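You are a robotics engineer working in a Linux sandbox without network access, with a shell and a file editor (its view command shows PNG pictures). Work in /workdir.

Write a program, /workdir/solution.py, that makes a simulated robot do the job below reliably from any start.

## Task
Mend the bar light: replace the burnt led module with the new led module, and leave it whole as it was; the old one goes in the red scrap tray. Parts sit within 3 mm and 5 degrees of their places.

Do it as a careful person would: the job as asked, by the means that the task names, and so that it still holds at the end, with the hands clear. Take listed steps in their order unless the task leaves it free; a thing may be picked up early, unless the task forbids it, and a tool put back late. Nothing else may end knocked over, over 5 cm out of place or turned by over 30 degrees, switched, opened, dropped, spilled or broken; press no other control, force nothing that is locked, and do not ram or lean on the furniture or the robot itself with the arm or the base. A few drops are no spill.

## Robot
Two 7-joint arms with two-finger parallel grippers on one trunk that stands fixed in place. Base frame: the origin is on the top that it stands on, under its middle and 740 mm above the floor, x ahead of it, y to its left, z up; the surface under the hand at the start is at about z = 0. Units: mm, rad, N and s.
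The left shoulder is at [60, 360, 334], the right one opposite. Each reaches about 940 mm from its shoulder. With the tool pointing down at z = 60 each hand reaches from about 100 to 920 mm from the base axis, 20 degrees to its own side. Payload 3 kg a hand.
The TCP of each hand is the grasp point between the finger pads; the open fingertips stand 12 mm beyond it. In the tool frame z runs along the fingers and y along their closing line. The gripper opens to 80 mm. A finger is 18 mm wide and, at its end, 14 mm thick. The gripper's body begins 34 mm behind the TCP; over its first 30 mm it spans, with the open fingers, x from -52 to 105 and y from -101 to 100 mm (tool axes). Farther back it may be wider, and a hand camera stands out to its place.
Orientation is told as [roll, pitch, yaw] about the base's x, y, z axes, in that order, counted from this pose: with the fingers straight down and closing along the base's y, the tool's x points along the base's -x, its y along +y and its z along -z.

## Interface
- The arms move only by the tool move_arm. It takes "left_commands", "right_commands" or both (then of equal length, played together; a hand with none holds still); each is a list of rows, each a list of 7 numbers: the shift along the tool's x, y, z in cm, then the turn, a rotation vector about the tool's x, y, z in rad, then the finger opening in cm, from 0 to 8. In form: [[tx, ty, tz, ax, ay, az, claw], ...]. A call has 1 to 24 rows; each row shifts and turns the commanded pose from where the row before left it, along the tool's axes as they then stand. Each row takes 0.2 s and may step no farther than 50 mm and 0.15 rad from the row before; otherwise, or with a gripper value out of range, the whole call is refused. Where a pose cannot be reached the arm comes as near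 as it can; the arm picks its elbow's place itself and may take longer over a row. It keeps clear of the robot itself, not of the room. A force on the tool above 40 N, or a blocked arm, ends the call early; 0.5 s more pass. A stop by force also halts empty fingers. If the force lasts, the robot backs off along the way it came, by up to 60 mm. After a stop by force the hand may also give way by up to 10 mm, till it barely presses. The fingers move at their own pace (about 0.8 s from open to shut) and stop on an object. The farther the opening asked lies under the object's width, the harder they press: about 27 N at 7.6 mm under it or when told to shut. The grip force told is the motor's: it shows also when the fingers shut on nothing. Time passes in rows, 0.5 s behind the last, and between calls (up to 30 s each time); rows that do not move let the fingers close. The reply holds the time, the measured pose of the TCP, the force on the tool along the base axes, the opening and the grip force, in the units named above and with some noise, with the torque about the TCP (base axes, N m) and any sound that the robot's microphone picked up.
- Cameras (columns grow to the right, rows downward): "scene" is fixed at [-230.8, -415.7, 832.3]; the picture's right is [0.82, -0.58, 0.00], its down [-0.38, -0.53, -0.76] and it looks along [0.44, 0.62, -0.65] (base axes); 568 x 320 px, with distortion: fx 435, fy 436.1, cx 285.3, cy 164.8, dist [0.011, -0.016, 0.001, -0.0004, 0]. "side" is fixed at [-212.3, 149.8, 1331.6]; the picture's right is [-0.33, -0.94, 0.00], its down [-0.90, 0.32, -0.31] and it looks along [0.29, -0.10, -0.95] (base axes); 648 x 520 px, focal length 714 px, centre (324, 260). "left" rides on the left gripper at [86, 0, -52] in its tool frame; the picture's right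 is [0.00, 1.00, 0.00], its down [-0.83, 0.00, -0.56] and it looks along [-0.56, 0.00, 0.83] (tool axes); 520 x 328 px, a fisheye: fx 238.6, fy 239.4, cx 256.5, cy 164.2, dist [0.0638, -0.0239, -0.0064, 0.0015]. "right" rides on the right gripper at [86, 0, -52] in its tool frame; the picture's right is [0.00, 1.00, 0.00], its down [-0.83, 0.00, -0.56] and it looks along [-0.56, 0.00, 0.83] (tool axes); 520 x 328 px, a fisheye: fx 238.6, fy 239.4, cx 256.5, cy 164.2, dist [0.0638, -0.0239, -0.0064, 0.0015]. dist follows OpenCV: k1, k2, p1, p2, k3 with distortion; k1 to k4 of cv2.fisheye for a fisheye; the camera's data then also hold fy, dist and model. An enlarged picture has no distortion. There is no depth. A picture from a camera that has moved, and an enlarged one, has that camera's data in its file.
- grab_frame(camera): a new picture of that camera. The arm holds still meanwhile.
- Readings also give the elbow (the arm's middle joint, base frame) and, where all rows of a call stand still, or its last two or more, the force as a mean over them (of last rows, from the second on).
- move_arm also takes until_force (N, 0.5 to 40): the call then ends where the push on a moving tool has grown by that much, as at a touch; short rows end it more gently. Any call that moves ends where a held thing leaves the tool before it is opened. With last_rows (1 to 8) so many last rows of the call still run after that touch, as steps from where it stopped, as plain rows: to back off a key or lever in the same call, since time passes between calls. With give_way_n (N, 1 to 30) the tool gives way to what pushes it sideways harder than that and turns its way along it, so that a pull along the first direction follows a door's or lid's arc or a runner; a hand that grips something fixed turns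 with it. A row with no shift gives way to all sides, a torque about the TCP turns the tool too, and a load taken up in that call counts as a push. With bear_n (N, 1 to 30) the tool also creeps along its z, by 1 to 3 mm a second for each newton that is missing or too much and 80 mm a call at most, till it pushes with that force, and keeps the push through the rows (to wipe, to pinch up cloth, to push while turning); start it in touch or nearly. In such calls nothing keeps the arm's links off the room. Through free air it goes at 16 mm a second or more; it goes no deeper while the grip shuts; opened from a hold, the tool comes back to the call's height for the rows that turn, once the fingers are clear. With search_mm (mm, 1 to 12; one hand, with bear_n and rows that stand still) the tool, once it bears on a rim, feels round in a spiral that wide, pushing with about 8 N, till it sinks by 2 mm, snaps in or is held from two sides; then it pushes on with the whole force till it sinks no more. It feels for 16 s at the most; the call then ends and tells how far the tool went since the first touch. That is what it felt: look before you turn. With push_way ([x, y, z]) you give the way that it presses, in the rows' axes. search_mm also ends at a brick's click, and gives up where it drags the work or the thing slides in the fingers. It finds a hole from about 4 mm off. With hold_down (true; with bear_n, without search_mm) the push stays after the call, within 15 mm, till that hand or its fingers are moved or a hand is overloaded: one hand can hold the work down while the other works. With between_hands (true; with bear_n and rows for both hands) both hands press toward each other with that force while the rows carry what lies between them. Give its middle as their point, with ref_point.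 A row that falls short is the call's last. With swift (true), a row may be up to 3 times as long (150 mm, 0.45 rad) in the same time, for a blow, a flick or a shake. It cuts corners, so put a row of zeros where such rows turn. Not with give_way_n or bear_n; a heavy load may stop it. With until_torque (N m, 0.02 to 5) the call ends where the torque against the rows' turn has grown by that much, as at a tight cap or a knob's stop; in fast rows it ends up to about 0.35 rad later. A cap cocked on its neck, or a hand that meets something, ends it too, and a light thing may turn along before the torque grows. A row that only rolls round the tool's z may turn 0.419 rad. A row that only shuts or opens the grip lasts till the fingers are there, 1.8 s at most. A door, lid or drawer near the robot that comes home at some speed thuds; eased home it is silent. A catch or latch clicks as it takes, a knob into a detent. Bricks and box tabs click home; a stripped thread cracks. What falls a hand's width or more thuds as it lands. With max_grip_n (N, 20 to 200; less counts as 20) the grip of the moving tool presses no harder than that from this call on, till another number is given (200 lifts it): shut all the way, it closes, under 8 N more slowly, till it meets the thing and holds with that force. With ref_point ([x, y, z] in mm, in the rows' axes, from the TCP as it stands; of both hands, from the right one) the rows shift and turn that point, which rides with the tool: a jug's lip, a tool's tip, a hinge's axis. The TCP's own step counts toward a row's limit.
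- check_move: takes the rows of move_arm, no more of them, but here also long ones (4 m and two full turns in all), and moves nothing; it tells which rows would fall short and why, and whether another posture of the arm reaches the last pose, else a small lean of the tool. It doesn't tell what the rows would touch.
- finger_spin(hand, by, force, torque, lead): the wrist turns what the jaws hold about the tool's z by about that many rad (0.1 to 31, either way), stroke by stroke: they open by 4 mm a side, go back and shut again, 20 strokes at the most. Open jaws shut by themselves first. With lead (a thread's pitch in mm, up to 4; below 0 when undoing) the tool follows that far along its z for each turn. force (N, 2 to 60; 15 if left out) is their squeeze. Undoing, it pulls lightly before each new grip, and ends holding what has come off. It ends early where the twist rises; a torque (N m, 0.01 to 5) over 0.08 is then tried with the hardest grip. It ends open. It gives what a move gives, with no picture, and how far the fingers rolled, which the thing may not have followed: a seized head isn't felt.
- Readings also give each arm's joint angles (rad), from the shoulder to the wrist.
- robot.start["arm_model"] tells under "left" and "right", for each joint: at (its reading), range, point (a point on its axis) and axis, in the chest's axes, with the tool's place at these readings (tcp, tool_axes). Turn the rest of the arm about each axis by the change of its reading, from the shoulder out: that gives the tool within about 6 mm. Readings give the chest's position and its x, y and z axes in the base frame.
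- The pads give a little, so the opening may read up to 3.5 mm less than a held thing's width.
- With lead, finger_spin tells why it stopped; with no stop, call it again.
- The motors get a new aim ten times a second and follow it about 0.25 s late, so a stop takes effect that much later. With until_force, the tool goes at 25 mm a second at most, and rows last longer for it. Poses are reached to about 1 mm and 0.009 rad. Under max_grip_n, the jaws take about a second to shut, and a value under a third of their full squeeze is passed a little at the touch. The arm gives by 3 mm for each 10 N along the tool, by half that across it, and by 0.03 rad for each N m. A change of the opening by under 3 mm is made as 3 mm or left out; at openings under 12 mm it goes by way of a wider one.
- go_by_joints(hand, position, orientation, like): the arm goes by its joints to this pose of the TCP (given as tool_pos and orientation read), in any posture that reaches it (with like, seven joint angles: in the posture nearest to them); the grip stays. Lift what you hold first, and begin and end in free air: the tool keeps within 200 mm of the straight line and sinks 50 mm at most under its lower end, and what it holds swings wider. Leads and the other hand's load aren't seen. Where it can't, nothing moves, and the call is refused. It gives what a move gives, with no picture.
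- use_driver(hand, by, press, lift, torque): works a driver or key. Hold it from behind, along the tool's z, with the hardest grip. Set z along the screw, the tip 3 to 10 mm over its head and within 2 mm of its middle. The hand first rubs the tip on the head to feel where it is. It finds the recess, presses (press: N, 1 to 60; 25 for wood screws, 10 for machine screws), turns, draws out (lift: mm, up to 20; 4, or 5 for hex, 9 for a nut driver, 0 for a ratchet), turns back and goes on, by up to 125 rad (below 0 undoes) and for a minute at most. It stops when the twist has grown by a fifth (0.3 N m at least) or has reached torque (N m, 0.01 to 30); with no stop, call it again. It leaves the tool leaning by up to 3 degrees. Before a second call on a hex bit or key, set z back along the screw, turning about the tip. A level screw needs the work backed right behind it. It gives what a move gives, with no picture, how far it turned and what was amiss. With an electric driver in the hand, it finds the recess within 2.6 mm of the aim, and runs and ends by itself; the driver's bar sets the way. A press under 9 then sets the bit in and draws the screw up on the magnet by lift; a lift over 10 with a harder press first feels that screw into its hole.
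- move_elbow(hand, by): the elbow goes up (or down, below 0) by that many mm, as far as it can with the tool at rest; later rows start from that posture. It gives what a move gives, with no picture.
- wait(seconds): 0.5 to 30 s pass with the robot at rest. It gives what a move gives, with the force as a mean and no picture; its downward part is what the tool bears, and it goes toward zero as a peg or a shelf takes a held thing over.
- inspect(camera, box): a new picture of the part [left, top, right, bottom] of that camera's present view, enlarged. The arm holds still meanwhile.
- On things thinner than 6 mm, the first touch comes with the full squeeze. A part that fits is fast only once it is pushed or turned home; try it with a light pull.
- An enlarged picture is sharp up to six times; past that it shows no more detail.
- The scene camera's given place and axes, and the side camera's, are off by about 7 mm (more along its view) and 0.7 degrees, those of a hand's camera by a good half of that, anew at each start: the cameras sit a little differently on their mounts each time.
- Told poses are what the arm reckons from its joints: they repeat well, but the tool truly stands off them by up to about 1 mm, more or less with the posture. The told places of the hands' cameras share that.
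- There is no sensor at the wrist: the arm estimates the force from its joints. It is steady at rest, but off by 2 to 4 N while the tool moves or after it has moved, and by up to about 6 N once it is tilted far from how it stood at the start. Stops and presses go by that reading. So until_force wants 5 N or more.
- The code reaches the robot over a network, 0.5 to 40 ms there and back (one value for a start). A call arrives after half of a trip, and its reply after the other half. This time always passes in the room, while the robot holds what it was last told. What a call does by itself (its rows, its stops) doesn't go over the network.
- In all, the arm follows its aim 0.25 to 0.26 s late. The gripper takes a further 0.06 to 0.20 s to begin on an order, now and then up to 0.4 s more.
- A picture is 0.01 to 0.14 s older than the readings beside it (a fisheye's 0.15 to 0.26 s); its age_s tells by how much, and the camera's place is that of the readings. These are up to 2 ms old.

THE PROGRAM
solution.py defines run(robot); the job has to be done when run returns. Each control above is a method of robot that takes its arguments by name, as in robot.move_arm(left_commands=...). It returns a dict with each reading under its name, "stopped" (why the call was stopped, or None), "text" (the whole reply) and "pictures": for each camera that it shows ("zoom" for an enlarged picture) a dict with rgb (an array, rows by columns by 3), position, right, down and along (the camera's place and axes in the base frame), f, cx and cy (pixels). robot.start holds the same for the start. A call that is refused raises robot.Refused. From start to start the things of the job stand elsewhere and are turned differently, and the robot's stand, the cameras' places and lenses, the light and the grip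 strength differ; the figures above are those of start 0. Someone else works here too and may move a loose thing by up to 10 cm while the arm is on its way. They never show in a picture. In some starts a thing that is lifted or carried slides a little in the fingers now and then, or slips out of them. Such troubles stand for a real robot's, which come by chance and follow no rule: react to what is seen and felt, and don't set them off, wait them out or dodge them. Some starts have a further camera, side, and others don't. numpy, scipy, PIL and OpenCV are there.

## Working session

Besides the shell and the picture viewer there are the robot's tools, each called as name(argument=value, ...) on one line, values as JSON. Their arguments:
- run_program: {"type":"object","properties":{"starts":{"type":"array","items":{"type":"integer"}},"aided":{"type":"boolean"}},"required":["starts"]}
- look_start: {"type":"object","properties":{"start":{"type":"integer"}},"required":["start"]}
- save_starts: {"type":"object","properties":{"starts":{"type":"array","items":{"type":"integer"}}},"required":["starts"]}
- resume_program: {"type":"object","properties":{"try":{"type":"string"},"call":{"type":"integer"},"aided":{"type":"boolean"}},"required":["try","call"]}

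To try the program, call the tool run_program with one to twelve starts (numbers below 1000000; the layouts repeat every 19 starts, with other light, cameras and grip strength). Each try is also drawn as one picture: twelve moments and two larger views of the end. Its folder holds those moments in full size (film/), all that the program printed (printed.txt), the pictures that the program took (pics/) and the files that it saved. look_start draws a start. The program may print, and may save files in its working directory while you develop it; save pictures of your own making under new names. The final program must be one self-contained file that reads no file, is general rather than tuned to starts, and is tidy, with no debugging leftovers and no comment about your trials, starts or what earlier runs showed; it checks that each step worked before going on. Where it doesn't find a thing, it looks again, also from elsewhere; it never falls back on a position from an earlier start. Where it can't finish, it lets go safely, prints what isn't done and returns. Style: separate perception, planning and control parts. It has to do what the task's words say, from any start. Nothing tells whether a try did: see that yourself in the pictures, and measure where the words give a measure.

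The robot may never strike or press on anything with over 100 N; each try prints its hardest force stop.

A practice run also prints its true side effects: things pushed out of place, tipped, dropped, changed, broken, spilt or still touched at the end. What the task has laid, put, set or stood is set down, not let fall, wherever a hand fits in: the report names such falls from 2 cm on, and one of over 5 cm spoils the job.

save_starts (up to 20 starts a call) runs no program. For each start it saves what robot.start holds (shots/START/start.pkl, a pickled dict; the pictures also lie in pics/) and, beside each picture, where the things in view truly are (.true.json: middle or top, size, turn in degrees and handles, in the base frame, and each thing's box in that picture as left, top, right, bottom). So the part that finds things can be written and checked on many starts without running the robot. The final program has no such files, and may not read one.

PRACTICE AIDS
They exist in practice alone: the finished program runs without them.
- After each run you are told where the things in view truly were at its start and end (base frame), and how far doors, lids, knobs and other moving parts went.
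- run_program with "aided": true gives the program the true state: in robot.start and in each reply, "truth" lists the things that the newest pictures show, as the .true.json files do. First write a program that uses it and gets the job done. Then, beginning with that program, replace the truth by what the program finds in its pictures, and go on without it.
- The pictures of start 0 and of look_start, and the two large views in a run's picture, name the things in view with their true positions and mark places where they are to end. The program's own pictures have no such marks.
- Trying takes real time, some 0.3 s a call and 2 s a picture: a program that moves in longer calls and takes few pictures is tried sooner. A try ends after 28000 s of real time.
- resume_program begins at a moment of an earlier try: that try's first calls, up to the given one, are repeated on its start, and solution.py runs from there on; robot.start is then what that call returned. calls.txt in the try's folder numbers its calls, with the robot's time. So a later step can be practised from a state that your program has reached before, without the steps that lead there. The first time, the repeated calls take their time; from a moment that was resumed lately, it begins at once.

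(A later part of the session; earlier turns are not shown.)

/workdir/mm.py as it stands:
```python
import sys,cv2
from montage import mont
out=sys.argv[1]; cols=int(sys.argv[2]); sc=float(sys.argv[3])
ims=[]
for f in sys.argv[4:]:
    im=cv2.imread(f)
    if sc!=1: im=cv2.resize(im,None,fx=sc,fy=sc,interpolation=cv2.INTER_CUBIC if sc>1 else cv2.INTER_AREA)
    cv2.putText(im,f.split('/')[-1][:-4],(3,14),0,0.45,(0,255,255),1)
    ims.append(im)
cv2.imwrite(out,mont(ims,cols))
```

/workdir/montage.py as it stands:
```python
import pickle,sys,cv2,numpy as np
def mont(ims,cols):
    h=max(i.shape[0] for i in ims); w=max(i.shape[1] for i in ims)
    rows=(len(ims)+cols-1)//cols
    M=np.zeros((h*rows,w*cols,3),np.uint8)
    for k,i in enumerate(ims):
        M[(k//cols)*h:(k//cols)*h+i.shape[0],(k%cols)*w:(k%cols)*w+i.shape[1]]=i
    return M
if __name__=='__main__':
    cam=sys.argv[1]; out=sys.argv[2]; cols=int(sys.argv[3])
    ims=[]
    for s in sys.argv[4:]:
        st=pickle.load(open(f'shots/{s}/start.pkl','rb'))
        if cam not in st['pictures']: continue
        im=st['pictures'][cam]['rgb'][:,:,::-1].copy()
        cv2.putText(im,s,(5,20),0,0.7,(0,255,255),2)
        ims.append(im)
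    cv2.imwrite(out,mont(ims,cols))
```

```bash
cd /workdir && sed -n 330,610p src/b_vision.py; cat src/dev.py; cat src/x_drop.py; cat build.sh lg.sh
```

```text
        seen = [view.plan(colour, level, solids) for view in views for level in {z + top, z + top - depth}]
        plans[colour, top, depth] = np.nan_to_num(np.fmin.reduce(seen)).astype(np.float32)
    radius = max(np.hypot(*patch.corners[:, :2].T).max() for patch in patches)
    best, best_yaw = np.full((len(MAP_X), len(MAP_Y)), -np.inf), 0.0
    for yaw in np.linspace(0, 2 * math.pi, 2 * max(18, int(radius / 2.5)), endpoint=False):
        if yaw < math.pi or not patches_repeat(patches):
            score = sum(cv2.filter2D(plans[key], -1, footprint_kernel(outlines, yaw),
                                     borderType=cv2.BORDER_CONSTANT) for key, outlines in layers.items())
            best, best_yaw = np.maximum(best, score), np.where(score > best, yaw, best_yaw)
    for _ in range(8):
        i, j = np.unravel_index(best.argmax(), best.shape)
        if best[i, j] > 0.3 * len(layers):
            yield frame_at(MAP_X[i], MAP_Y[j], z, best_yaw[i, j])
        best[max(0, i - 6):i + 7, max(0, j - 6):j + 7] = -np.inf


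def patches_repeat(patches):
    """Whether the sketch looks the same after half a turn."""
    return np.abs(np.vstack([patch.corners for patch in patches]).mean(axis=0)[:2]).max() < 0.1


class Mat:
    """Where the bare mat has been seen."""

    def __init__(self, bench):
        self.bench = bench
        self.bare = np.zeros((len(MAP_X), len(MAP_Y)), bool)

    def add(self, view):
        self.bare |= view.plan("solid", 0.0, []) < -0.5

    @staticmethod
    def _distance(blocked, xy):
        distances = CELL * cv2.distanceTransform(np.pad(~blocked, 1).astype(np.uint8), cv2.DIST_L2, 5)
        cells = np.round((xy - (MAP_X[0], MAP_Y[0])) / CELL).astype(int) + 1
        return distances[np.clip(cells[..., 0], 0, len(MAP_X) + 1), np.clip(cells[..., 1], 0, len(MAP_Y) + 1)]

    def _room(self, blocked, slabs):
        """The distance from the slabs, each taken as a row of discs, to the blocked cells."""
        across = slabs[..., 4] > slabs[..., 3]
        heading, radius = slabs[..., 2] + across * math.pi / 2, slabs[..., 3:5].min(axis=-1)
        run = (slabs[..., 3:5].max(axis=-1) - 0.6 * radius)[..., None] * np.stack([np.cos(heading), np.sin(heading)], axis=-1)
        return self._distance(blocked, np.array([slabs[..., :2] + run * share for share in np.linspace(-1, 1, 7)])).min(axis=0) - radius

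    def room_at(self, xy):
        return self._distance(~self.bare, xy)

    def room_under(self, slabs):
        return self._room(~self.bare, slabs)

    def room_from_strangers(self, slabs):
        """The distance to larger things on the mat that are no part of the job, and so of unknown height."""
        blocked = ~self.bare & (MAP_X[:, None] > 150)
        grid = np.stack(np.broadcast_arrays(MAP_X[:, None], MAP_Y, 0.0), axis=-1)
        for thing in (self.bench.housing, self.bench.tray, self.bench.leaflet, self.bench.rest, *self.bench.parts):
            if thing.pose is not None:
                x, y, _ = np.moveaxis(apply(inverse(thing.pose), grid), -1, 0)
                blocked &= (abs(x) > thing.shape.length / 2 + 25) | (abs(y) > thing.shape.width / 2 + 25)
        return self._room(cv2.morphologyEx(blocked.astype(np.uint8), cv2.MORPH_OPEN, np.ones((9, 9), np.uint8)) > 0, slabs)


class Eyes:
    """Keeps the bench up to date from the hand cameras' pictures."""

    def __init__(self, robot, bench, mat):
        self.robot, self.bench, self.mat = robot, bench, mat
        self.cameras = {"left": Camera(), "right": Camera()}

    def look(self, arm):
        picture = self.robot.grab_frame(camera=arm.name)["pictures"][arm.name]
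        view = View(picture, self.cameras[arm.name], arm.tool, arm.opening)
        if arm.held is not None:
            view.load = self.solids_of(arm.held, arm.tool @ arm.in_hand, 3.0)
        self.mat.add(view)
        return view

    # ---- what things look like

    def kept_slots(self):
        """The seats of the modules that stay in the light, once it is known which those are."""
        seat = self.bench.burnt.seat
        return [] if seat is None else [module_seat(slot) for slot in (-1, 0, 1) if slot * SLOT_PITCH != seat[0, 3]]

    def sketch(self, thing):
        shape = thing.shape
        if shape is HOUSING:
            return self.light_sketch()
        if shape is COVER:
            return [box_patch("white", DIFFUSER.length, DIFFUSER.width, COVER.height, COVER.height - FRAME.height)]
        if shape is LEAFLET:
            return [box_patch("solid", shape.length, shape.width, 0.0)]
        if shape is TRAY:
            return [box_patch("red", shape.length, shape.width, shape.height),
                    box_patch("solid", shape.length - 2 * TRAY_TAPER, shape.width - 2 * TRAY_TAPER, 0.0)]
        if thing is self.bench.spare:
            body = box_patch("white", shape.length, shape.width, shape.height, shape.height, rounding=0.0)
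            return led_patches() + [body] * (not thing.seated)
        return [box_patch("orange" if shape is CLIP else "grey", shape.length, shape.width, shape.height, shape.height)]

    def light_sketch(self):
        """The housing's shiny sides mirror the mat, so only its upper faces count."""
        bench, patches = self.bench, []
        for clip in bench.clips:
            if clip.seated:
                patches += [patch.moved(clip.seat) for patch in self.sketch(clip)]
            else:
                middle = math.copysign(PEG_X, clip.seat[0, 3])
                patches.append(box_patch("solid", BLOCK_LENGTH, HOUSING.width, BLOCK_TOP, x=middle, rounding=0.0))
        if bench.cover.seated:
            return patches + [patch.moved(bench.cover.seat, weight=0.25) for patch in self.sketch(bench.cover)]
        seats = self.kept_slots() + ([bench.spare.seat] if bench.spare.seated else [])
        return (patches + [box_patch("solid", 2 * BLOCK_INNER, HOUSING.width, BED_TOP)]
                + [patch.moved(seat) for seat in seats for patch in led_patches()])

    def solids_of(self, thing, pose, swell=-1.0):
        shape = thing.shape
        if shape is LEAFLET:
            tilt = math.atan2(1, LEAFLET_LEAN)
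            sheet = LEAFLET.height / math.sin(tilt)
            face = pose @ frame_at(y=-shape.width / 2, roll=tilt) @ frame_at(y=sheet / 2, z=-8)
            return [solid(face, shape.length + 10, sheet, 6, swell)]
        if shape is HOUSING:
            modules = self.kept_slots() or [module_seat(slot) for slot in (-1, 0, 1)]
            boxes = ([(0, 0, shape.length, shape.width, BED_TOP)]
                     + [(end * PEG_X, 0, BLOCK_LENGTH, shape.width, BLOCK_TOP) for end in (1, -1)]
                     + [(seat[0, 3], 0, MODULE.length, MODULE.width, BED_TOP + MODULE.height) for seat in modules])
        elif shape is COVER:
            boxes = [(0, 0, FRAME.length, FRAME.width, FRAME.height), (0, 0, DIFFUSER.length, DIFFUSER.width, COVER.height)]
        elif shape is TRAY:
            length, width = shape.length - 2 * TRAY_TAPER, shape.width - 2 * TRAY_TAPER
            boxes = [(0, 0, length, width, TRAY_FLOOR)] + [
                wall for side in (1, -1) for wall in ((side * (length / 2 - 2), 0, 4, width, shape.height),
                                                      (0, side * (width / 2 - 2), length, 4, shape.height))]
        else:
            boxes = [(0, 0, shape.length, shape.width, shape.height)]
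        return [solid(pose @ frame_at(x, y), *size, swell) for x, y, *size in boxes]

    def solids(self, thing, pose):
        """All that may block the view if the thing were at that pose (None: leaving it out)."""
        bench, solids = self.bench, []
        for other in (bench.leaflet, bench.housing, bench.tray, *bench.parts):
            if other is thing:
                place = pose
            elif thing is bench.housing and other.seated:
                place = None if pose is None or other.seat is None else pose @ other.seat
            else:
                place = None if other.carried or other.lost else other.pose
            if place is not None:
                solids += self.solids_of(other, place)
        return solids

    # ---- measuring

    def fit(self, thing, views, guess, play, **options):
        def solids_at(view, pose):
            return self.solids(thing, pose) + view.hand + ([] if thing.carried else view.load)
        return fit_outline(views, self.sketch(thing), guess, play, solids_at, **options)

    def levels(self, thing):
        """The heights at which the thing may lie; a part that has not been seen yet waits on its rest."""
        if thing not in self.bench.parts:
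            return [0.0]
        if thing.pose is None:
            return [REST_TOP]
        return [REST_TOP] * (thing is self.bench.spare) + [0.0] + ([] if thing.seat is None else [thing.seat[2, 3]])

    def settle(self, thing, views, guess, **options):
        """Fits the thing; a loose part that is seen from close by is put on the level that it lies on."""
        if thing in self.bench.parts:
            fit = self.fit(thing, views, guess, ANY_HEIGHT, **options)
            if fit.sound and fit.doubt[2] < 0.8:
                guess = fit.pose.copy()
                levels = [TRAY_FLOOR] if self.bench.over_tray(guess) else self.levels(thing)
                level = min(levels, key=lambda z: abs(z - guess[2, 3]))
                if abs(level - guess[2, 3]) < 4:
                    guess[2, 3] = level
        return self.fit(thing, views, guess, ON_LEVEL, **options)

    def turned(self, thing, pose):
        """Of two poses that look alike, that nearer to the thing's last one; the leaflet faces the robot."""
        usual = thing.pose if thing.pose is not None else frame_at(yaw=-math.pi / 2)
        alike = patches_repeat(self.sketch(thing))
        return pose @ frame_at(yaw=math.pi) if alike and pose[:2, 0] @ usual[:2, 0] < 0 else pose

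    def is_twin(self, thing, pose):
        """Whether another thing that looks the same is known to be there."""
        bench = self.bench
        twins = [part.pose for part in bench.parts if part is not thing and part.shape is thing.shape
                 and part.pose is not None and not part.carried and not part.lost]
        if thing.shape is MODULE:
            twins += [bench.housing.pose @ seat for seat in self.kept_slots()]
        return any(np.hypot(*(twin[:2, 3] - pose[:2, 3])) < 20 for twin in twins)

    def find(self, thing, views):
        """The best fit anywhere in the views, or None."""
        patches, solids, fits = self.sketch(thing), self.solids(thing, None), []
        for z in self.levels(thing):
            guesses = (guess for guess in search_plan(views, patches, z, solids) if not self.is_twin(thing, guess))
            for guess in islice(guesses, 3):
                fit = self.settle(thing, views, self.turned(thing, guess), reaches=WIDE_REACHES)
                if fit.sure and fit.hits >= FEWEST_TO_KNOW and not self.is_twin(thing, fit.pose):
                    fits.append(fit)
            if any(fit.support > 0.8 for fit in fits):
                break
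        return max(fits, key=lambda fit: fit.hits * fit.support, default=None)

    def locate(self, thing, views):
        """Measures the thing where it is believed to be, else searches the views; gives the fit or None."""
        fits = [] if thing.pose is None else [self.settle(thing, views, thing.pose).held_to(thing.pose)]
        if thing.lost or not any(fit.sure for fit in fits):
            fits.append(self.find(thing, views))
        best = max((fit for fit in fits if fit and (fit.sure if thing.lost else fit.sound)),
                   key=lambda fit: fit.hits * fit.support, default=None)
        if best:
            self.bench.move(thing, best.pose)
        return best

    def locate_among(self, thing, views):
        """Finds the thing in any one of the views, then measures it in all that show it well."""
        if not any(self.locate(thing, [view]) for view in views):
            return False
        showing = [view for view in views if self.settle(thing, [view], thing.pose, reaches=WIDE_REACHES).sure]
        fit = self.settle(thing, showing, thing.pose, reaches=WIDE_REACHES) if showing else None
        if fit and fit.sure:
            self.bench.move(thing, fit.pose)
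        return True

    def calibrate(self, arm, views):
        """Finds how the camera sits on the hand, from views of the light from several sides."""
        housing, camera = self.bench.housing, self.cameras[arm.name]
        camera.calibrated = True
        fit = self.fit(housing, views, housing.pose, ON_LEVEL, reaches=(16, 10, 6, 3, 1.5), camera=camera)
        if len(views) >= 3 and fit.sure and fit.support >= 0.8:
            self.bench.move(housing, fit.pose)
        else:
            camera.mount, camera.calibrated = np.eye(4), False
        return camera.calibrated

    def measure_hold(self, arm, view):
        """Measures how the part sits in the fingers; tells whether it was seen there."""
        if arm.held is self.bench.burnt:
            return False    # its outline is unclear, and it has no seat to meet
        by_ends = abs(arm.in_hand[1, 0]) > 0.7
        play = IN_FINGERS[[1, 0, 2, 3, 5, 4]] if by_ends else IN_FINGERS
        fit = max((self.fit(arm.held, [view], view.tool @ arm.in_hand, play, reaches=reaches)
                   for reaches in (REACHES, WIDE_REACHES)), key=lambda fit: fit.hits * fit.support)
        if not fit.sound or fit.support < 0.55 or drift(fit.pose, view.tool @ arm.in_hand) > LONGEST_SLIDE:
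            return False
        arm.in_hand = inverse(view.tool) @ fit.pose
        view.load = self.solids_of(arm.held, fit.pose, 1.5)
        return True

    def misses_light(self, view):
        """Whether the light ought to be seen in the view, but is not where it stood."""
        housing = self.bench.housing
        fit = self.fit(housing, [view], housing.pose, 0.2 * ON_LEVEL)
        return fit.support < 0.35 and fit.points >= 20

    def in_seat(self, part, views):
        fit = self.fit(part, views, part.pose, ANY_HEIGHT)
        off = np.abs(apply(inverse(part.pose), fit.pose[:3, 3]))
        return fit.sound and (off < 2.5 + fit.doubt[:3]).all()

    def burnt_slot(self, view):
        """The slot of the one module whose LEDs are not all yellow, if all three are in view."""
        housing, lit = self.bench.housing, {}
        for slot in (-1, 0, 1):
            points = apply(housing.pose @ module_seat(slot), [patch.corners.mean(axis=0) for patch in led_patches()])
            pixels, shown = view.shows(points, self.solids(housing, housing.pose) + view.hand)
            if shown.sum() < 5:
                return None
            lit[slot] = (view.sample(view.colours["yellow"], pixels[None, shown]) > 0.5).mean()
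        scorched = [slot for slot, share in lit.items() if share < 0.8]
        return scorched[0] if len(scorched) == 1 else None


# ---------------------------------------------------------------- dev hooks
import pickle, sys, time, traceback


class Spy:
    """Wraps the robot: logs calls, records pictures with the state."""
    def __init__(self, robot):
        self._r = robot; self.start = robot.start; self.Refused = robot.Refused
        self.job = None; self.shots = []; self.log = []; self.n = 0; self.seen = {}; self.t = 0; self.checks = 0; self.failed = 0; self.last = robot.start
    def state(self):
        b = self.job.bench
        names = dict(housing=b.housing, clip0=b.clips[0], clip1=b.clips[1], cover=b.cover, burnt=b.burnt, spare=b.spare, rest=b.rest, tray=b.tray, leaflet=b.leaflet)
        st = {k: dict(pose=v.pose, seat=v.seat, seated=v.seated, lost=v.lost) for k, v in names.items()}
        arm = self.job.working
        st["held"] = next((k for k, v in names.items() if arm is not None and v is arm.held), None)
        st["in_hand"] = None if arm is None else arm.in_hand
        return st
    def __getattr__(self, name):
        f = getattr(self._r, name)
        def call(**kw):
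            if self.n > 700 or self.failed > 150: raise SystemError("too long")
            r = f(**kw); self.n += 1
            stack = "/".join(fr.name for fr in traceback.extract_stack()[:-1] if fr.name not in ("_run_module_as_main", "_run_code", "MAIN", "views_from", "look_from", "transfer", "deliver", "step", "<module>", "run", "_send", "mend", "call", "<genexpr>", "<listcomp>", "wrapped"))[-70:]
            self.t = r.get("t", self.t)
            if name == "check_move":
                self.checks += 1
                if "would fall short" in r["text"]: self.failed += 1; self.log.append(f"{self.n} check {stack} {r['text'][:300]!r}")
                return r
            if "left_tool_pos" in r: self.last = r
            h = "left" if "left_commands" in kw or kw.get("camera") == "left" else "right"
            heard = [l for l in r["text"].splitlines() if l.startswith("heard")]
            self.log.append(f"{self.n} t={self.t} {name} {h} {stack} pos={r.get(h+'_tool_pos')} o={r.get(h+'_orientation')} F={r.get(h+'_ft_force')} open={r.get(h+'_opening')} {r['stopped'] or ''} {heard or ''} {'OUT OF REACH' if 'out of reach' in r['text'] else ''}")
            if r["stopped"] and "until_force" not in kw: print(f"  #{self.n} STOP {stack[-40:]}: {r['stopped'][:90]}")
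            if any("pop" not in l and "snap" not in l for l in heard): print(f"  #{self.n}", heard)
            for cam, p in (r.get("pictures") or {}).items():
                if name in ("grab_frame", "inspect"):
                    p = dict(p); p["png"] = cv2.imencode(".png", p.pop("rgb"))[1]
                    self.shots.append(dict(n=self.n, cam=kw["camera"], kind=cam, pic=p, stack=stack, truth=r.get("truth"), state=self.state(),
                                           reply={k: v for k, v in self.last.items() if k not in ("pictures", "truth", "text")}))
            if name == "grab_frame" and r.get("truth"):
                self.log.append("      " + "; ".join(f"{t['name'][:9]} {t['centre']} {t['yaw']} {t['tilt']}" for t in r["truth"] if "centre" in t and any(k in t["name"] for k in ("led", "clip", "glare", "opal", "housing", "red", "rest"))))
            return r
        return call


_Job = Job


def run(robot):
    spy = Spy(robot); t0 = time.time()
    job = spy.job = Job(spy)
    for arm in job.arms:
        def feel(*a, _f=arm.feel_in, _arm=arm):
            p = _arm.stance; _f(*a); print(f"  #{spy.n} feel_in", np.round(_arm.stance - p, 1)[:3])
        arm.feel_in = feel
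        def trim(_f=arm._trim_aim, _arm=arm):
            e = inverse(_arm.aim) @ _arm.tool; _f()
            spy.log.append(f"      trim {np.round(e[:3, 3], 1).tolist()} {np.round(Rotation.from_matrix(e[:3, :3]).as_rotvec(), 4).tolist()}")
        arm._trim_aim = trim
    for name in ("pick", "place", "hunt"):
        def wrapped(*a, _f=getattr(job, name), _n=name):
            d = [getattr(x, "label", None) or getattr(x, "name", None) or (x.kind + ("*" if x.taker else "") if hasattr(x, "kind") else f"g{x.shift:.0f}/{x.turn:.1f}/{x.lean}") for x in a if not isinstance(x, tuple)]
            spy.log.append(f"== {_n} {d}")
            if _n != "place": print(f"#{spy.n} {_n}", *d, end="; " if _n == "pick" else "\n")
            else: print(d[1])
            return _f(*a)
        setattr(job, name, wrapped)
    try:
        MAIN(job)
    except Exception:
        traceback.print_exc(file=sys.stdout)
    finally:
        print("calls", spy.n, "checks", spy.checks, "failed", spy.failed, "pics", len(spy.shots), "t", spy.t, "real", round(time.time() - t0), "cpu", round(time.process_time()))
        pickle.dump(spy.shots, open("shots.pkl", "wb")); open("log.txt", "w").write("\n".join(spy.log))


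def MAIN(job):
    job.mend(); job.leave(); print("UNDONE:", job.left_undone())


# ---- development only: lets parts fall in mid-carry to exercise the recovery
DROP_CHANCE = 0.5
_MAIN = MAIN
def MAIN(job):
    spy = job.eyes.robot; rng = np.random.default_rng(int(abs(spy.start["right_tool_pos"][0] * 10 + spy.start["left_tool_pos"][1] * 1000)))
    done = set(); plain = Spy.__getattr__(spy, "move_arm")
    def move_arm(**kw):
        arm = job.working; names = [f.name for f in traceback.extract_stack()]
        if arm is not None and arm.held is not None and "approach" in names and "follow" in names:
            key = (id(arm.held), job.bench.spare.seated); rows = kw[arm.name + "_commands"]
            if key not in done and len(rows) > 5:
                done.add(key)
                if rng.random() < DROP_CHANCE:
                    k = int(rng.integers(1, len(rows) - 3))
                    rows = [r if i < k else r[:6] + [(arm.held_width + 9) / 10] for i, r in enumerate(rows[:k + 3])]
                    r = dict(plain(**{arm.name + "_commands": rows})); r["stopped"] = "the held thing left the tool"
                    spy.grab_frame(camera=arm.name); t = spy.shots[-1]["truth"] or []
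                    p = np.array(r[arm.name + "_tool_pos"])
                    print(f"  DROP {arm.held.label} at", p.round(), [(x["name"][:9], x["centre"], x["yaw"], x["tilt"]) for x in t if "centre" in x and x["tilt"] > 3])
                    return r
        return plain(**kw)
    spy.move_arm = move_arm
    _MAIN(job)
#!/bin/bash
# build.sh stub|dev|final [extra file]
cd /workdir/src
case $1 in
 stub) cat a_model.py b_vision.py stub_vision.py c_plan.py d_control.py e_task.py dev.py $2 > ../solution.py;;
 dev) cat a_model.py b_vision.py c_plan.py d_control.py e_task.py dev.py $2 > ../solution.py;;
 final) cat a_model.py b_vision.py c_plan.py d_control.py e_task.py > ../solution.py;;
esac
python3 -c "import ast;ast.parse(open('/workdir/solution.py').read())" && wc -l ../solution.py
#!/bin/bash
# lg.sh run from to : compact log
awk -v a=$2 -v b=$3 '{ if ($1 ~ /^[0-9]+$/) n=$1; if (n>=a && n<=b) print }' runs/$1/log.txt | sed -E 's/move_arm //; s/ pos=None.*//; s/t=[0-9.]+ //; s/\.0([],])/\1/g; s/\.0 / /g; s/, /,/g; s/stopped in row/row/; s/the commanded pose is now.*//' | cut -c1-${W:-230}
```

```bash
cd /workdir && ls runs | tail -12; for s in 65 68 64; do echo "== $s"; head -c 2600 runs/034_start$s/printed.txt; done
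```

```text
033_start65
033_start66
033_start68
033_start70
033_start73
033_start74
034_start57
034_start61
034_start62
034_start64
034_start65
034_start68
== 65
#64 pick right end clip g0/3.1/0.0; aside
#84 pick right end clip g0/0.0/0.0; aside
#104 pick right cover g-18/3.1/0.0; aside
#126 pick left burnt module g0/0.0/0.0; scrap
#152 pick left new module g0/0.0/0.0; seat
  DROP new module at [197.  58.  54.] []
Setback: the new module slipped out of the fingers
#167 hunt new module
#175 pick left new module g0/0.0/0.0; Setback: the fingers did not get hold of the new module
#181 hunt new module
#189 pick right new module g-12/3.1/0.0; Setback: the fingers did not get hold of the new module
#202 hunt new module
#210 pick right new module g0/3.1/0.0; Setback: the fingers did not get hold of the new module
#216 hunt new module
#224 pick right new module g-12/3.1/-0.12; Setback: the fingers did not get hold of the new module
#230 hunt new module
#238 pick right new module g-12/3.1/0.0; Setback: the fingers did not get hold of the new module
#244 hunt new module
#252 pick right new module g-20/3.1/0.0; Setback: the fingers did not get hold of the new module
#258 hunt new module
#266 pick right new module g0/3.1/0.0; Setback: the fingers did not get hold of the new module
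#272 hunt new module
#280 pick left new module g12/0.0/0.0; Setback: the fingers did not get hold of the new module
#291 hunt new module
#299 pick left new module g-12/3.1/0.0; Setback: the fingers did not get hold of the new module
#305 hunt new module
#313 pick left new module g0/0.0/-0.12; Setback: the fingers did not get hold of the new module
#319 hunt new module
#327 pick left new module g0/0.0/0.0; Setback: the fingers did not get hold of the new module
#333 hunt new module
#341 pick left new module g0/3.1/0.0; Setback: the fingers did not get hold of the new module
#347 hunt new module
#355 pick left new module g12/0.0/-0.12; Setback: the fingers did not get hold of the new module
#361 hunt new module
#369 pick left new module g12/0.0/0.0; Setback: the fingers did not get hold of the new module
#375 hunt new module
#383 pick left new module g20/0.0/0.0; Setback: the fingers did not get hold of the new module
#389 hunt new module
#397 pick left new module g-12/3.1/-0.12; Setback: the fingers did not get hold of the new module
#403 hunt new module
#411 pick left new module g-12/3.1/0.0; Setback: the fingers did not get hold of the new module
#417 hunt new module
#425 pick left new module g0/0.0/-0.12; Setback: the fingers did not get hold of the new module
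#431 hunt new module
#444 pick right new module g0/3.1/-0.12; Setback: the fingers did not get hold of the new module
#456 hunt new module
#464 pick right new module g-12/3.1/-0.12; Setback== 68
#47 pick left end clip g0/0.0/0.0; aside
  DROP end clip at [ 210. -166.   51.] []
Setback: the end clip slipped out of the fingers
#63 hunt end clip
#71 pick left end clip g0/0.0/0.0; aside
  DROP end clip at [ 293. -147.   46.] []
Setback: the end clip slipped out of the fingers
#87 hunt end clip
#111 pick right cover g-18/3.1/0.0; aside
  DROP cover at [151.  21.  65.] []
Setback: the cover slipped out of the fingers
#126 hunt cover
#137 pick left burnt module g0/0.0/-0.12; scrap
#162 pick left new module g-12/0.0/0.0; seat
Setback: neither arm could move the cover
#186 hunt cover
#208 pick right cover g-18/3.1/0.0; seat
Once more: it is not seen how the cover sits in the fingers
seat
Once more: it is not seen how the cover sits in the fingers
seat
Once more: it is not seen how the cover sits in the fingers
seat
Once more: it is not seen how the cover sits in the fingers
seat
Once more: it is not seen how the cover sits in the fingers
aside
  DROP cover at [156.  73.  52.] []
Setback: the cover slipped out of the fingers
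#237 hunt cover
#245 pick right cover g-18/0.0/0.0; seat
#265 pick left end clip g0/1.6/0.0; aside*
  DROP end clip at [ 234. -191.   38.] []
Setback: the end clip slipped out of the fingers
#287 hunt end clip
#295 pick left end clip g0/0.0/0.0; seat
Setback: neither arm could move the end clip
#323 hunt end clip
Setback: neither arm could move the end clip
#333 hunt end clip
Setback: neither arm could move the end clip
#344 hunt end clip
Setback: neither arm could move the end clip
#355 hunt end clip
Setback: neither arm could move the end clip
#365 hunt end clip
Setback: neither arm could move the end clip
#376 hunt end clip
Setback: neither arm could move the end clip
#386 hunt end clip
Setback: neither arm could move the end clip
#397 hunt end clip
Setback: neither arm could move the end clip
#407 hunt end clip
Setback: neither arm could move the end clip
#418 hunt end clip
Setback: neither arm could move the end clip
#428 hunt end clip
Setback: neither arm could move the end clip
#439 hunt end clip
Setback: neither arm could move the end clip
#449 hunt end clip
Setback: neither arm could move the end clip
#460 hunt end clip
Setback: neither arm could move the end clip
#470 hunt end clip
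Setback: neither arm could move the end clip
#481 hunt end clip
Setback: neither arm could move the end clip
#491 hunt end clip
Setback: neither arm could move the end clip
#502 hunt end clip
Setback: neither arm could move the end clip
#512 hunt end clip
Setback: neither arm could move the end clip
#522 hunt end clip
Setback: neither arm could mo== 64
#47 pick left end clip g0/0.0/0.0; aside
  DROP end clip at [ 276. -265.   44.] []
Setback: the end clip slipped out of the fingers
#63 hunt end clip
#71 pick left end clip g0/3.1/0.0; aside
#91 pick left cover g-18/0.0/0.0; aside
#113 pick left burnt module g0/0.0/0.0; scrap
  DROP burnt module at [ 248. -351.   61.] []
Setback: the burnt module slipped out of the fingers
#128 hunt burnt module
#136 pick left burnt module g-8/1.6/0.0; aside*
#156 pick left burnt module g0/0.0/0.0; scrap
#176 pick right new module g0/3.1/0.0; seat
#203 pick left cover g-18/0.0/0.0; seat
  DROP cover at [283. -64.  81.] [('glare fra', [286.0, -28.0, 17.0], -107.0, 24), ('opal diff', [281.0, -26.0, 27.0], -107.0, 24)]
Setback: the cover slipped out of the fingers
#223 hunt cover
Setback: neither arm could move the cover
#234 hunt cover
#252 pick left cover g-18/0.0/0.0; Setback: the fingers did not get hold of the cover
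#262 hunt cover
Setback: neither arm could move the cover
#274 hunt cover
#281 pick left cover g-28/0.0/0.0; Setback: the cover was not where it had been
Setback: neither arm could move the cover
#288 hunt cover
#295 pick left cover g-28/0.0/0.0; Setback: the fingers did not get hold of the cover
#305 hunt cover
Setback: neither arm could move the cover
#317 hunt cover
#324 pick left cover g-18/0.0/0.0; Setback: the cover was not where it had been
Setback: neither arm could move the cover
#331 hunt cover
#338 pick left cover g-18/0.0/0.0; Setback: the fingers did not get hold of the cover
#345 hunt cover
Setback: neither arm could move the cover
#357 hunt cover
#364 pick left cover g-18/0.0/-0.15; Setback: the cover was not where it had been
Setback: neither arm could move the cover
#371 hunt cover
Setback: neither arm could move the cover
#382 hunt cover
#389 pick left cover g-38/0.0/0.0; Setback: the fingers did not get hold of the cover
#398 hunt cover
Setback: neither arm could move the cover
#410 hunt cover
Setback: neither arm could move the cover
#420 hunt cover
Setback: neither arm could move the cover
#431 hunt cover
Setback: neither arm could move the cover
#441 hunt cover
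Setback: neither arm could move the cover
#452 hunt cover
Setback: neither arm could move the cover
#462 hunt cover
Setback: neither arm could move the cover
#473 hunt cover
Setback: neither arm could move the cover
#483 hunt cover
Setback: neither arm could move the cover
#494 hunt cover
Setback: neither arm could move the cover
#504 hunt cover
Setback: neither arm could move the cover
#515 hunt cover
Setback: neither arm could move the cover
#525 hunt cover
Setback: neither ar
```

```bash
cd /workdir && tail -8 runs/034_start62/log.txt | cut -c1-400
```

```text
      bar light [206.0, -60.0, 26.0] -82.0 0; led modul [207.0, -60.0, 21.0] -82.0 0; glare fra [207.0, -60.0, 25.0] -82.0 0; opal diff [207.0, -60.0, 36.0] -82.0 0; end clip [192.0, 42.0, 52.0] -82.0 0; end clip [221.0, -162.0, 52.0] -83.0 0; burnt led [220.0, -294.0, 9.0] -146.0 0; module re [241.0, 233.0, 6.0] 39.0 0; red scrap [230.0, -290.0, 15.0] -90.0 0
277 t=361.8 move_arm left leave/rise/go/follow/move_arm pos=[197.6, 42.4, 109.9] o=[0.002, -0.005, -1.45] F=[-1.2, -0.7, 1.0] open=60.4   
      trim [0.3, 0.6, 0.1] [-0.002, -0.0001, -0.0017]
279 t=366.0 move_arm left leave/park/go/follow/move_arm pos=[302.9, 604.8, 373.3] o=[0.002, 0.005, 0.428] F=[1.8, 1.0, 0.7] open=60.4   
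      trim [0.9, 0.2, -0.8] [-0.002, 0.005, -0.003]
280 t=367.3 move_arm left leave/park/go/follow/move_arm pos=[300.1, 759.5, 401.1] o=[-0.002, -0.002, 0.799] F=[-1.0, 2.6, 0.0] open=60.4   
      trim [0.3, -0.4, -1.1] [0.002, -0.002, 0.001]
281 t=370.2 go_by_joints right leave/park/take_posture pos=[299.5, -759.4, 401.9] o=[-0.004, -0.002, -0.801] F=[-1.1, -0.7, 0.7] open=60.5 stopped (left hand): the arm was blocked; the commanded pose is now the measured one  
```

```bash
cd /workdir && W=420 ./lg.sh 034_start65 160 202 | grep -v trim | cut -c1-420; cat /tmp/t6.py | head -40
```

```text
160 left pick/grip/close/set_claw/move_arm pos=[270.2,117,26.5] o=[0.001,0.002,-1.279] F=[-1.1,0.8,1.2] open=25.4   
161 left pick/follow/move_arm pos=[269.9,117.3,39.9] o=[0.001,0.002,-1.279] F=[-0.2,0.5,-0.3] open=25.4   
162 left pick/follow/move_arm pos=[270,117.4,51] o=[0.001,0,-1.279] F=[-0.1,1.9,0.2] open=25.4   
163 grab_frame left pick/look
      bar light [162,27,26] -58 0; led modul [130,78,21] -58 0; led modul [270,117,42] -73 0; led modul [193,-24,21] -58 0; glare fra [283,324,9] -45 0; opal diff [283,324,20] -45 0; end clip [198,121,8] -151 0; end clip [234,204,8] -59 0; burnt led [233,-282,9] -150 0; module re [270,117,6] 17 0; red scrap [230,-290,15] -90 0
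== place ['left','seat']
165 left place/approach/sight/views/go/follow/move_arm pos=[197.3,57.9,54.1] o=[0.004,-0.005,-1.103] F=[-0.2,0.8,0.5] open=34.3   
166 grab_frame left place/approach/sight/views/go/follow/pos=None o=None F=None open=None   
      bar light [162,27,26] -58 0; led modul [130,78,21] -58 0; led modul [247,98,5] -70 0; led modul [193,-24,21] -58 0; glare fra [283,324,9] -45 0; opal diff [283,324,20] -45 0; end clip [198,121,8] -151 0; end clip [234,204,8] -59 0; burnt led [233,-282,9] -150 0; module re [270,117,6] 17 0; red scrap [230,-290,15] -90 0
167 left e/approach/sight/views/go/follow/_check_hold/release/set_claw/move_arm pos=[197.3,57.6,54.1] o=[-0.003,0,-1.104] F=[-0.8,1,0.2] open=42.1   
== hunt ['new module']
169 left hunt/rise/go/follow/move_arm pos=[197.8,58.3,109.6] o=[-0.003,-0.002,-1.104] F=[0,1.4,-0.8] open=42.1   
171 left hunt/go/follow/move_arm pos=[186.6,77.7,169.7] o=[0,0.005,-1.049] F=[-0.3,0.6,1.3] open=42.1   
172 grab_frame left hunt/look
      bar light [162,27,26] -58 0; led modul [130,78,21] -58 0; led modul [247,98,5] -70 0; led modul [193,-24,21] -58 0; glare fra [283,324,9] -45 0; opal diff [283,324,20] -45 0; end clip [198,121,8] -151 0; end clip [234,204,8] -59 0; burnt led [233,-282,9] -150 0; module re [270,117,6] 17 0; red scrap [230,-290,15] -90 0
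174 left hunt/tell_height/go/follow/move_arm pos=[263.1,114.9,130.2] o=[-0.007,-0.002,-2.36] F=[-1.5,1.5,0.5] open=42.1   
175 grab_frame left hunt/tell_height/look
      bar light [162,27,26] -58 0; led modul [130,78,21] -58 0; led modul [247,98,5] -70 0; led modul [193,-24,21] -58 0; glare fra [283,324,9] -45 0; opal diff [283,324,20] -45 0; end clip [198,121,8] -151 0; end clip [234,204,8] -59 0; burnt led [233,-282,9] -150 0; module re [270,117,6] 17 0; red scrap [230,-290,15] -90 0
== pick ['left','new module','g0/0.0/0.0']
177 left pick/grip/go/follow/move_arm pos=[245.9,98.8,38.9] o=[-0.004,0.004,-1.234] F=[-0.6,0.7,0.3] open=42.1   
178 grab_frame left pick/grip/look
      bar light [162,27,26] -58 0; led modul [130,78,21] -58 0; led modul [247,98,5] -70 0; led modul [193,-24,21] -58 0; glare fra [283,324,9] -45 0; opal diff [283,324,20] -45 0; end clip [198,121,8] -151 0; end clip [234,204,8] -59 0; burnt led [233,-282,9] -150 0; module re [270,117,6] 17 0; red scrap [230,-290,15] -90 0
179 left pick/grip/follow/move_arm pos=[246.4,98.5,35.2] o=[-0.004,0.004,-1.234] F=[0.1,0.3,-0.4] open=42.1   
180 left pick/grip/lower/move_arm pos=[246.5,98.1,24.1] o=[0.002,0.002,-1.234] F=[-0.5,0.4,0.5] open=42.1 row 8 (left hand): the force on the tool changed by as much as was asked; the commanded pose now lies on the row's line,as far along as the tool got  
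181 left pick/grip/back_off/follow/move_arm pos=[246.6,98.4,49.1] o=[0,0.002,-1.234] F=[-0.3,0.7,-0.2] open=42.1   
== hunt ['new module']
183 left hunt/rise/go/follow/move_arm pos=[246.5,98.5,109.7] o=[0,0.002,-1.232] F=[-0.4,0,-1.1] open=42.1   
185 left hunt/go/follow/move_arm pos=[280,132.1,170.1] o=[0.002,-0.002,-2.359] F=[-1.3,1.7,0.2] open=42.1   
186 grab_frame left hunt/look
      bar light [162,27,26] -58 0; led modul [130,78,21] -58 0; led modul [247,98,5] -70 0; led modul [193,-24,21] -58 0; glare fra [283,324,9] -45 0; opal diff [283,324,20] -45 0; end clip [198,121,8] -151 0; end clip [234,204,8] -59 0; burnt led [233,-282,9] -150 0; module re [270,117,6] 17 0
188 left hunt/tell_height/go/follow/move_arm pos=[269.3,92.7,129.9] o=[0,0.002,2.878] F=[-0.6,1.4,-0.2] open=42.1   
189 grab_frame left hunt/tell_height/look
      bar light [162,27,26] -58 0; led modul [130,78,21] -58 0; led modul [247,98,5] -70 0; led modul [193,-24,21] -58 0; glare fra [283,324,9] -45 0; opal diff [283,324,20] -45 0; end clip [198,121,8] -151 0; end clip [234,204,8] -59 0; burnt led [233,-282,9] -150 0; module re [270,117,6] 17 0; red scrap [230,-290,15] -90 0
== pick ['right','new module','g-12/3.1/0.0']
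191 left pick/grip/engage/park/go/follow/move_arm pos=[331.5,518.9,352.3] o=[0.002,-0.004,-0.163] F=[-0.4,0.4,-0.1] open=42.1   
192 left pick/grip/engage/park/go/follow/move_arm pos=[317.8,621.8,373] o=[-0.009,0,0.253] F=[-1,0,0.1] open=42.1   
193 left pick/grip/engage/park/go/follow/move_arm pos=[300.7,759.7,400.5] o=[0.002,-0.002,0.801] F=[0.6,1,0.2] open=42.1   
194 go_by_joints right pick/grip/engage/park/take_posture pos=[300.2,-760,400.2] o=[-0.003,0.002,-0.805] F=[0,-1.6,0] open=59.7   
195 right pick/grip/set_claw/move_arm pos=[300.2,-759.9,400.2] o=[-0.003,0.002,-0.805] F=[0.2,-1.7,0] open=41.7   
197 right pick/grip/go/follow/move_arm pos=[268.3,30.2,145.8] o=[0.002,0.007,1.785] F=[0.3,-1.8,0.6] open=41.7   
198 right pick/grip/go/follow/move_arm pos=[252.9,87.5,37.9] o=[0.007,-0.004,1.913] F=[-0.4,-1.3,-0.2] open=41.7   
199 grab_frame right pick/grip/look
      bar light [162,27,26] -58 0; led modul [130,78,21] -58 0; led modul [247,98,5] -70 0; led modul [193,-24,21] -58 0; glare fra [283,324,9] -45 0; opal diff [283,324,20] -45 0; end clip [198,121,8] -151 0; end clip [234,204,8] -59 0; burnt led [233,-282,9] -150 0; module re [270,117,6] 17 0; red scrap [230,-290,15] -90 0
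200 right pick/grip/follow/move_arm pos=[250.8,86.6,34.6] o=[0,0.002,1.913] F=[-0.4,-2.5,-0.5] open=41.7   
201 right pick/grip/lower/move_arm pos=[251.3,87.1,24.1] o=[-0.001,0.002,1.913] F=[1.4,-1.4,1.2] open=41.7 row 9 (right hand): the force on the tool changed by as much as was asked; the commanded pose now lies on the row's line,as far along as the tool got  
202 right pick/grip/back_off/follow/move_arm pos=[250.6,86.8,48.8] o=[0,0.002,1.913] F=[0.7,-1,0.1] open=41.7   
== hunt ['new module']
exec(open('/workdir/vt.py').read())
cases=[(a.split(":")[0],int(a.split(":")[1]),a.split(":")[2]) for a in sys.argv[1:]]
tiles=[]; cache={}
for run,n,key in cases:
    if run not in cache: S=load(run); cache[run]=S,calib(run,S)[0]
    S,eyes=cache[run]; b=eyes.bench
    s=[x for x in S if x["n"]==n][0]; st=s["state"]; names=setstate(b,st); v=mkview(s,eyes.cameras); held=st["held"]
    if held:
        arm=FakeArm(s["cam"]); arm.held=names[held]; arm.in_hand=st["in_hand"]; v.load=eyes.solids_of(names[held],v.tool@st["in_hand"],3); eyes.measure_hold(arm,v)
    thing=names[key]
    f=eyes.fit(thing,[v],v.tool@st["in_hand"],IN_FINGERS) if key==held else eyes.settle(thing,[v],thing.pose)
    print(run,n,show(f), diff(f.pose, v.tool@st["in_hand"] if key==held else thing.pose)); tiles.append(draw(eyes,thing,v,f.pose,3)[:,430:1130])
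sheet(tiles,"/workdir/v/a.png",3,0.8 if len(tiles)<4 else 0.65)
```

```bash
cd /workdir && cat /tmp/t26.py; W=420 ./lg.sh 034_start68 322 326 | grep -v trim | cut -c1-420; python3 /tmp/t26.py 034_start68 clip0; python3 /tmp/t26.py 034_start68 clip1
```

```text
exec(open('/workdir/vt.py').read())
run=sys.argv[1]; key=sys.argv[2]
S=load(run); eyes,_=calib(run,S); b=eyes.bench
for s in S:
    st=s["state"]; names=setstate(b,st); v=mkview(s,eyes.cameras)
    if st["held"]: v.load=eyes.solids_of(names[st["held"]],v.tool@st["in_hand"],3)
    eyes.mat.add(v)
class A: pass
arms=[]
for n,side in (("right",-1),("left",1)):
    a=A(); a.name=n; a.side=side; a.shoulder=np.array([60,360*side],float); a.held=None; arms.append(a)
for k,t in names.items(): t.carried=False
b.rest.pose=b.spare.pose@frame_at(z=-12)
P=Planner(b,eyes.mat,arms); part=names[key]
print([(k,None if t.pose is None else t.pose[:3,3].round(),t.seated) for k,t in names.items()])
for arm in arms:
    for g in grasps_for(part.shape):
        o=P.stance_for(arm,part.pose,g.in_hand); m=P.work_margin(arm,o,g,part,b.housing)[0]
        print(arm.name,g.shift,round(g.turn,1),"margin %.1f"%m, "reach %.1f"%P.reach_margin(arm,o)[0], [(round(c),p[:2,3].round(),round(yaw_of(p),2)) for c,p in P.free_places(arm,part,g,g.in_hand,o)] if m>0 else "")
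im=np.repeat(eyes.mat.bare[::-1,::-1,None],3,2).astype(np.uint8)*160; im=cv2.resize(im,None,fx=3,fy=3,interpolation=0)
for k,t in [x for x in names.items() if x[1].pose is not None]:
    c=apply(t.pose,np.array([(-1,-1,0),(1,-1,0),(1,1,0),(-1,1,0)])*[t.shape.length/2,t.shape.width/2,0])
    cv2.polylines(im,[np.c_[600-c[:,1],570-c[:,0]].astype(np.int32)],True,(0,0,255),1)
cv2.imwrite("v/b.png",im)
322 left clear_the_way/park/go/follow/move_arm pos=[300.4,760.2,399.4] o=[0.005,0.002,0.801] F=[1.1,-1.2,-0.6] open=60.5   
323 go_by_joints right clear_the_way/park/take_posture pos=[300,-758.9,400] o=[-0.004,-0.002,-0.796] F=[1.2,-0.7,0.3] open=59.4   
== hunt ['end clip']
325 left hunt/go/follow/move_arm pos=[305.3,46.2,266.4] o=[0.005,0,-0.77] F=[1.2,-0.5,-1] open=60.5   
326 left hunt/go/follow/move_arm pos=[269.3,-50.3,169.8] o=[-0.002,0,-1.046] F=[1.5,-0.7,-0.7] open=60.5   
[('housing', array([191., -56.,   0.]), False), ('clip0', array([ 94., -90.,  44.]), True), ('clip1', array([292., -91.,   0.]), False), ('cover', array([191., -56.,  16.]), True), ('burnt', array([ 233., -339.,    4.]), False), ('spare', array([191., -56.,  16.]), True), ('rest', array([191., -56.,   4.]), False), ('tray', array([ 233., -339.,    0.]), False), ('leaflet', array([459.,  25.,   0.]), False)]
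right 0 0.0 margin -26.8 reach -18.5 
right 0 3.1 margin -26.8 reach -18.5 
right 0 0.0 margin -14.9 reach -7.0 
right 0 3.1 margin -36.6 reach -27.8 
right 0 0.0 margin -5.9 reach 2.0 
right 0 3.1 margin -41.7 reach -32.3 
right 0 0.0 margin 6.4 reach 14.4 [(133, array([150., 108.]), 2.88), (135, array([138.,  96.]), -2.88), (136, array([174., 108.]), 2.62)]
right 0 3.1 margin -46.0 reach -35.7 
left 0 0.0 margin 9.1 reach 9.1 [(152, array([ 234., -192.]), -1.83), (154, array([ 258., -192.]), -2.09), (163, array([ 234., -192.]), -2.62)]
left 0 3.1 margin 8.0 reach 8.0 [(172, array([ 270., -192.]), -3.14), (176, array([ 186., -144.]), 1.83), (187, array([186.,  60.]), 2.09)]
left 0 0.0 margin 15.3 reach 15.3 [(142, array([ 234., -204.]), -1.83), (165, array([ 210., -204.]), -2.36), (168, array([ 234., -192.]), -2.62)]
left 0 3.1 margin 2.8 reach 2.8 [(178, array([ 234., -204.]), 1.31), (190, array([ 270., -192.]), 2.88), (192, array([ 294., -192.]), -3.14)]
left 0 0.0 margin 19.4 reach 19.4 [(152, array([ 234., -204.]), -1.83), (186, array([ 210., -204.]), -2.36), (189, array([ 234., -192.]), -2.62)]
left 0 3.1 margin -1.2 reach -1.2 
left 0 0.0 margin 24.5 reach 24.5 [(181, array([ 222., -216.]), -1.83), (203, array([ 246., -204.]), -1.57), (217, array([ 234., -192.]), -2.09)]
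left 0 3.1 margin -6.2 reach -6.2 
[('housing', array([191., -56.,   0.]), False), ('clip0', array([ 94., -90.,  44.]), True), ('clip1', array([292., -91.,   0.]), False), ('cover', array([191., -56.,  16.]), True), ('burnt', array([ 233., -339.,    4.]), False), ('spare', array([191., -56.,  16.]), True), ('rest', array([191., -56.,   4.]), False), ('tray', array([ 233., -339.,    0.]), False), ('leaflet', array([459.,  25.,   0.]), False)]
right 0 0.0 margin -8.0 reach 75.2 
right 0 3.1 margin -19.4 reach 75.2 
right 0 0.0 margin -10.5 reach 56.8 
right 0 3.1 margin -31.3 reach 89.4 
right 0 0.0 margin -8.5 reach 45.8 
right 0 3.1 margin -38.8 reach 87.2 
right 0 0.0 margin -7.1 reach 34.0 
right 0 3.1 margin -47.3 reach 84.7 
left 0 0.0 margin -8.0 reach 54.7 
left 0 3.1 margin -19.4 reach 171.1 
left 0 0.0 margin -10.5 reach 49.9 
left 0 3.1 margin -31.3 reach 166.4 
left 0 0.0 margin -8.5 reach 46.7 
left 0 3.1 margin -38.8 reach 163.3 
left 0 0.0 margin -7.1 reach 42.7 
left 0 3.1 margin -47.3 reach 159.6 
```

```bash
cd /workdir && ls runs/034_start68/film | tail -3; W=420 ./lg.sh 034_start68 326 333 | grep -v trim | cut -c1-420; python3 mm.py v/c.png 2 0.6 v/b.png runs/034_start68/film/$(ls runs/034_start68/film | tail -1)
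```

```text
09_669s.png
10_743s.png
11_858s.png
326 left hunt/go/follow/move_arm pos=[269.3,-50.3,169.8] o=[-0.002,0,-1.046] F=[1.5,-0.7,-0.7] open=60.5   
327 grab_frame left hunt/look
      bar light [192,-55,26] -160 0; led modul [192,-55,21] -160 0; glare fra [192,-55,25] -160 0; opal diff [193,-56,36] -160 0; end clip [292,-92,8] -165 0; end clip [95,-90,52] -160 0; burnt led [232,-339,9] -180 0; module re [269,101,6] -8 0; red scrap [230,-340,15] -90 0
329 left hunt/tell_height/go/follow/move_arm pos=[270.1,-91.1,130.4] o=[0.002,0,0.002] F=[0.4,-0.7,-0.8] open=60.5   
330 grab_frame left hunt/tell_height/look
      bar light [192,-55,26] -160 0; led modul [192,-55,21] -160 0; glare fra [192,-55,25] -160 0; opal diff [193,-56,36] -160 0; end clip [292,-92,8] -165 0; end clip [95,-90,52] -160 0; burnt led [232,-339,9] -180 0; module re [269,101,6] -8 0; red scrap [230,-340,15] -90 0
332 left clear_the_way/park/go/follow/move_arm pos=[324.4,610.4,359] o=[-0.005,0.004,0.76] F=[1.2,-2,-0.3] open=60.5   
333 left clear_the_way/park/go/follow/move_arm pos=[299.7,760.2,399.6] o=[-0.004,0.002,0.796] F=[1.4,-1.1,-1.6] open=60.5   
== hunt ['end clip']
```

View /workdir/v/c.png

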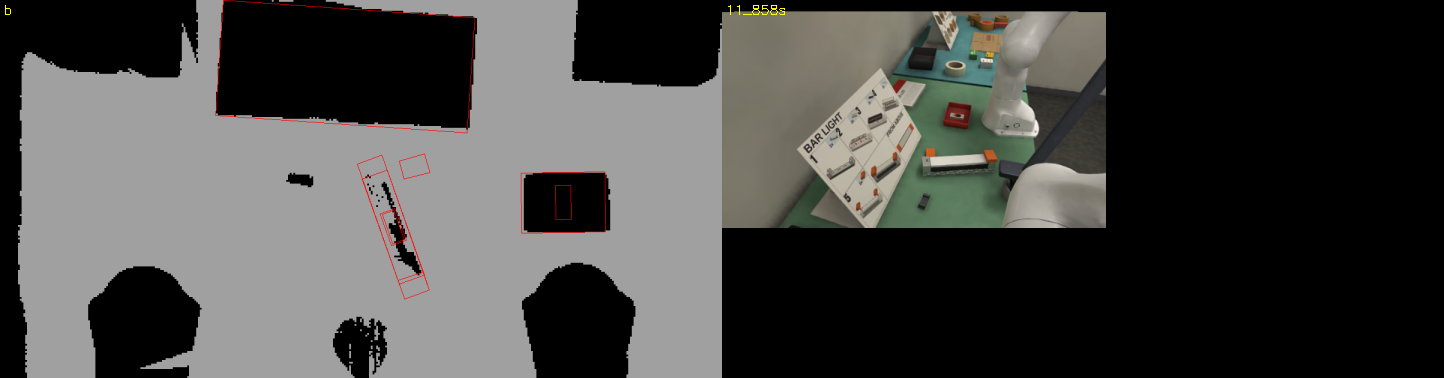

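```bash
cd /workdir && for d in runs/02[4-9]_* runs/03[0-3]_*; do if [ -f $d/printed.txt ]; then s=$(grep -oE "(Setback|Once more): .*" $d/printed.txt | sed -E 's/Setback: //; s/Once more: /~/' | sort | uniq -c | tr -s ' ' | tr '\n' ';' | cut -c1-260); echo "$(basename $d) $s"; fi; done
```

```text
024_start19  1 the end clip was not where it had been; 1 ~the end clip came to rest too high; 1 ~the new module came to rest too high;
024_start23 
024_start27  1 the new module was not where it had been;
024_start30  1 ~it is not seen how the cover sits in the fingers;
024_start32  1 the end clip was not where it had been;
024_start33  1 ~the end clip came to rest too high;
025_start20  4 ~the end clip came to rest too high;
025_start22  5 ~the end clip came to rest too high;
025_start28  4 ~the end clip came to rest too high;
025_start29  5 ~it is not seen how the new module sits in the fingers; 1 ~the end clip came to rest too high;
025_start34  1 the new module was not where it had been;
025_start35  1 the bar light was not where it had been; 1 ~the bar light was not where it had been; 1 ~the right arm finds no way to [ 88. 220. 83.];
025_start37  4 neither arm could move the new module; 1 the new module was not where it had been; 1 ~the cover came to rest too high;
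026_start20 
027_start28 
028_start22 
029_start19 
030_start37 
031_start21 
031_start24 
031_start25  28 neither arm could move the cover;
031_start26 
031_start31  12 neither arm could move the cover; 1 the end clip slipped out of the fingers; 15 the right arm was stopped on its way; 1 there is no place to put the end clip down; 6 ~the end clip came to rest too high;
031_start36  1 the end clip was not where it had been;
031_start38 
031_start41 
031_start47 
031_start56  1 the cover slipped out of the fingers;
032_start25  1 ~the scrap tray was not where it had been;
032_start31  2 the end clip slipped out of the fingers;
032_start39 
032_start44 
032_start48 
032_start50  1 the end clip was not where it had been;
032_start52 
032_start53  1 the fingers did not get hold of the cover;
033_start44 
033_start59 
033_start60 
033_start61 
033_start62 
033_start64 
033_start65 
033_start66 
033_start68 
033_start70 
033_start73 
033_start74 
```

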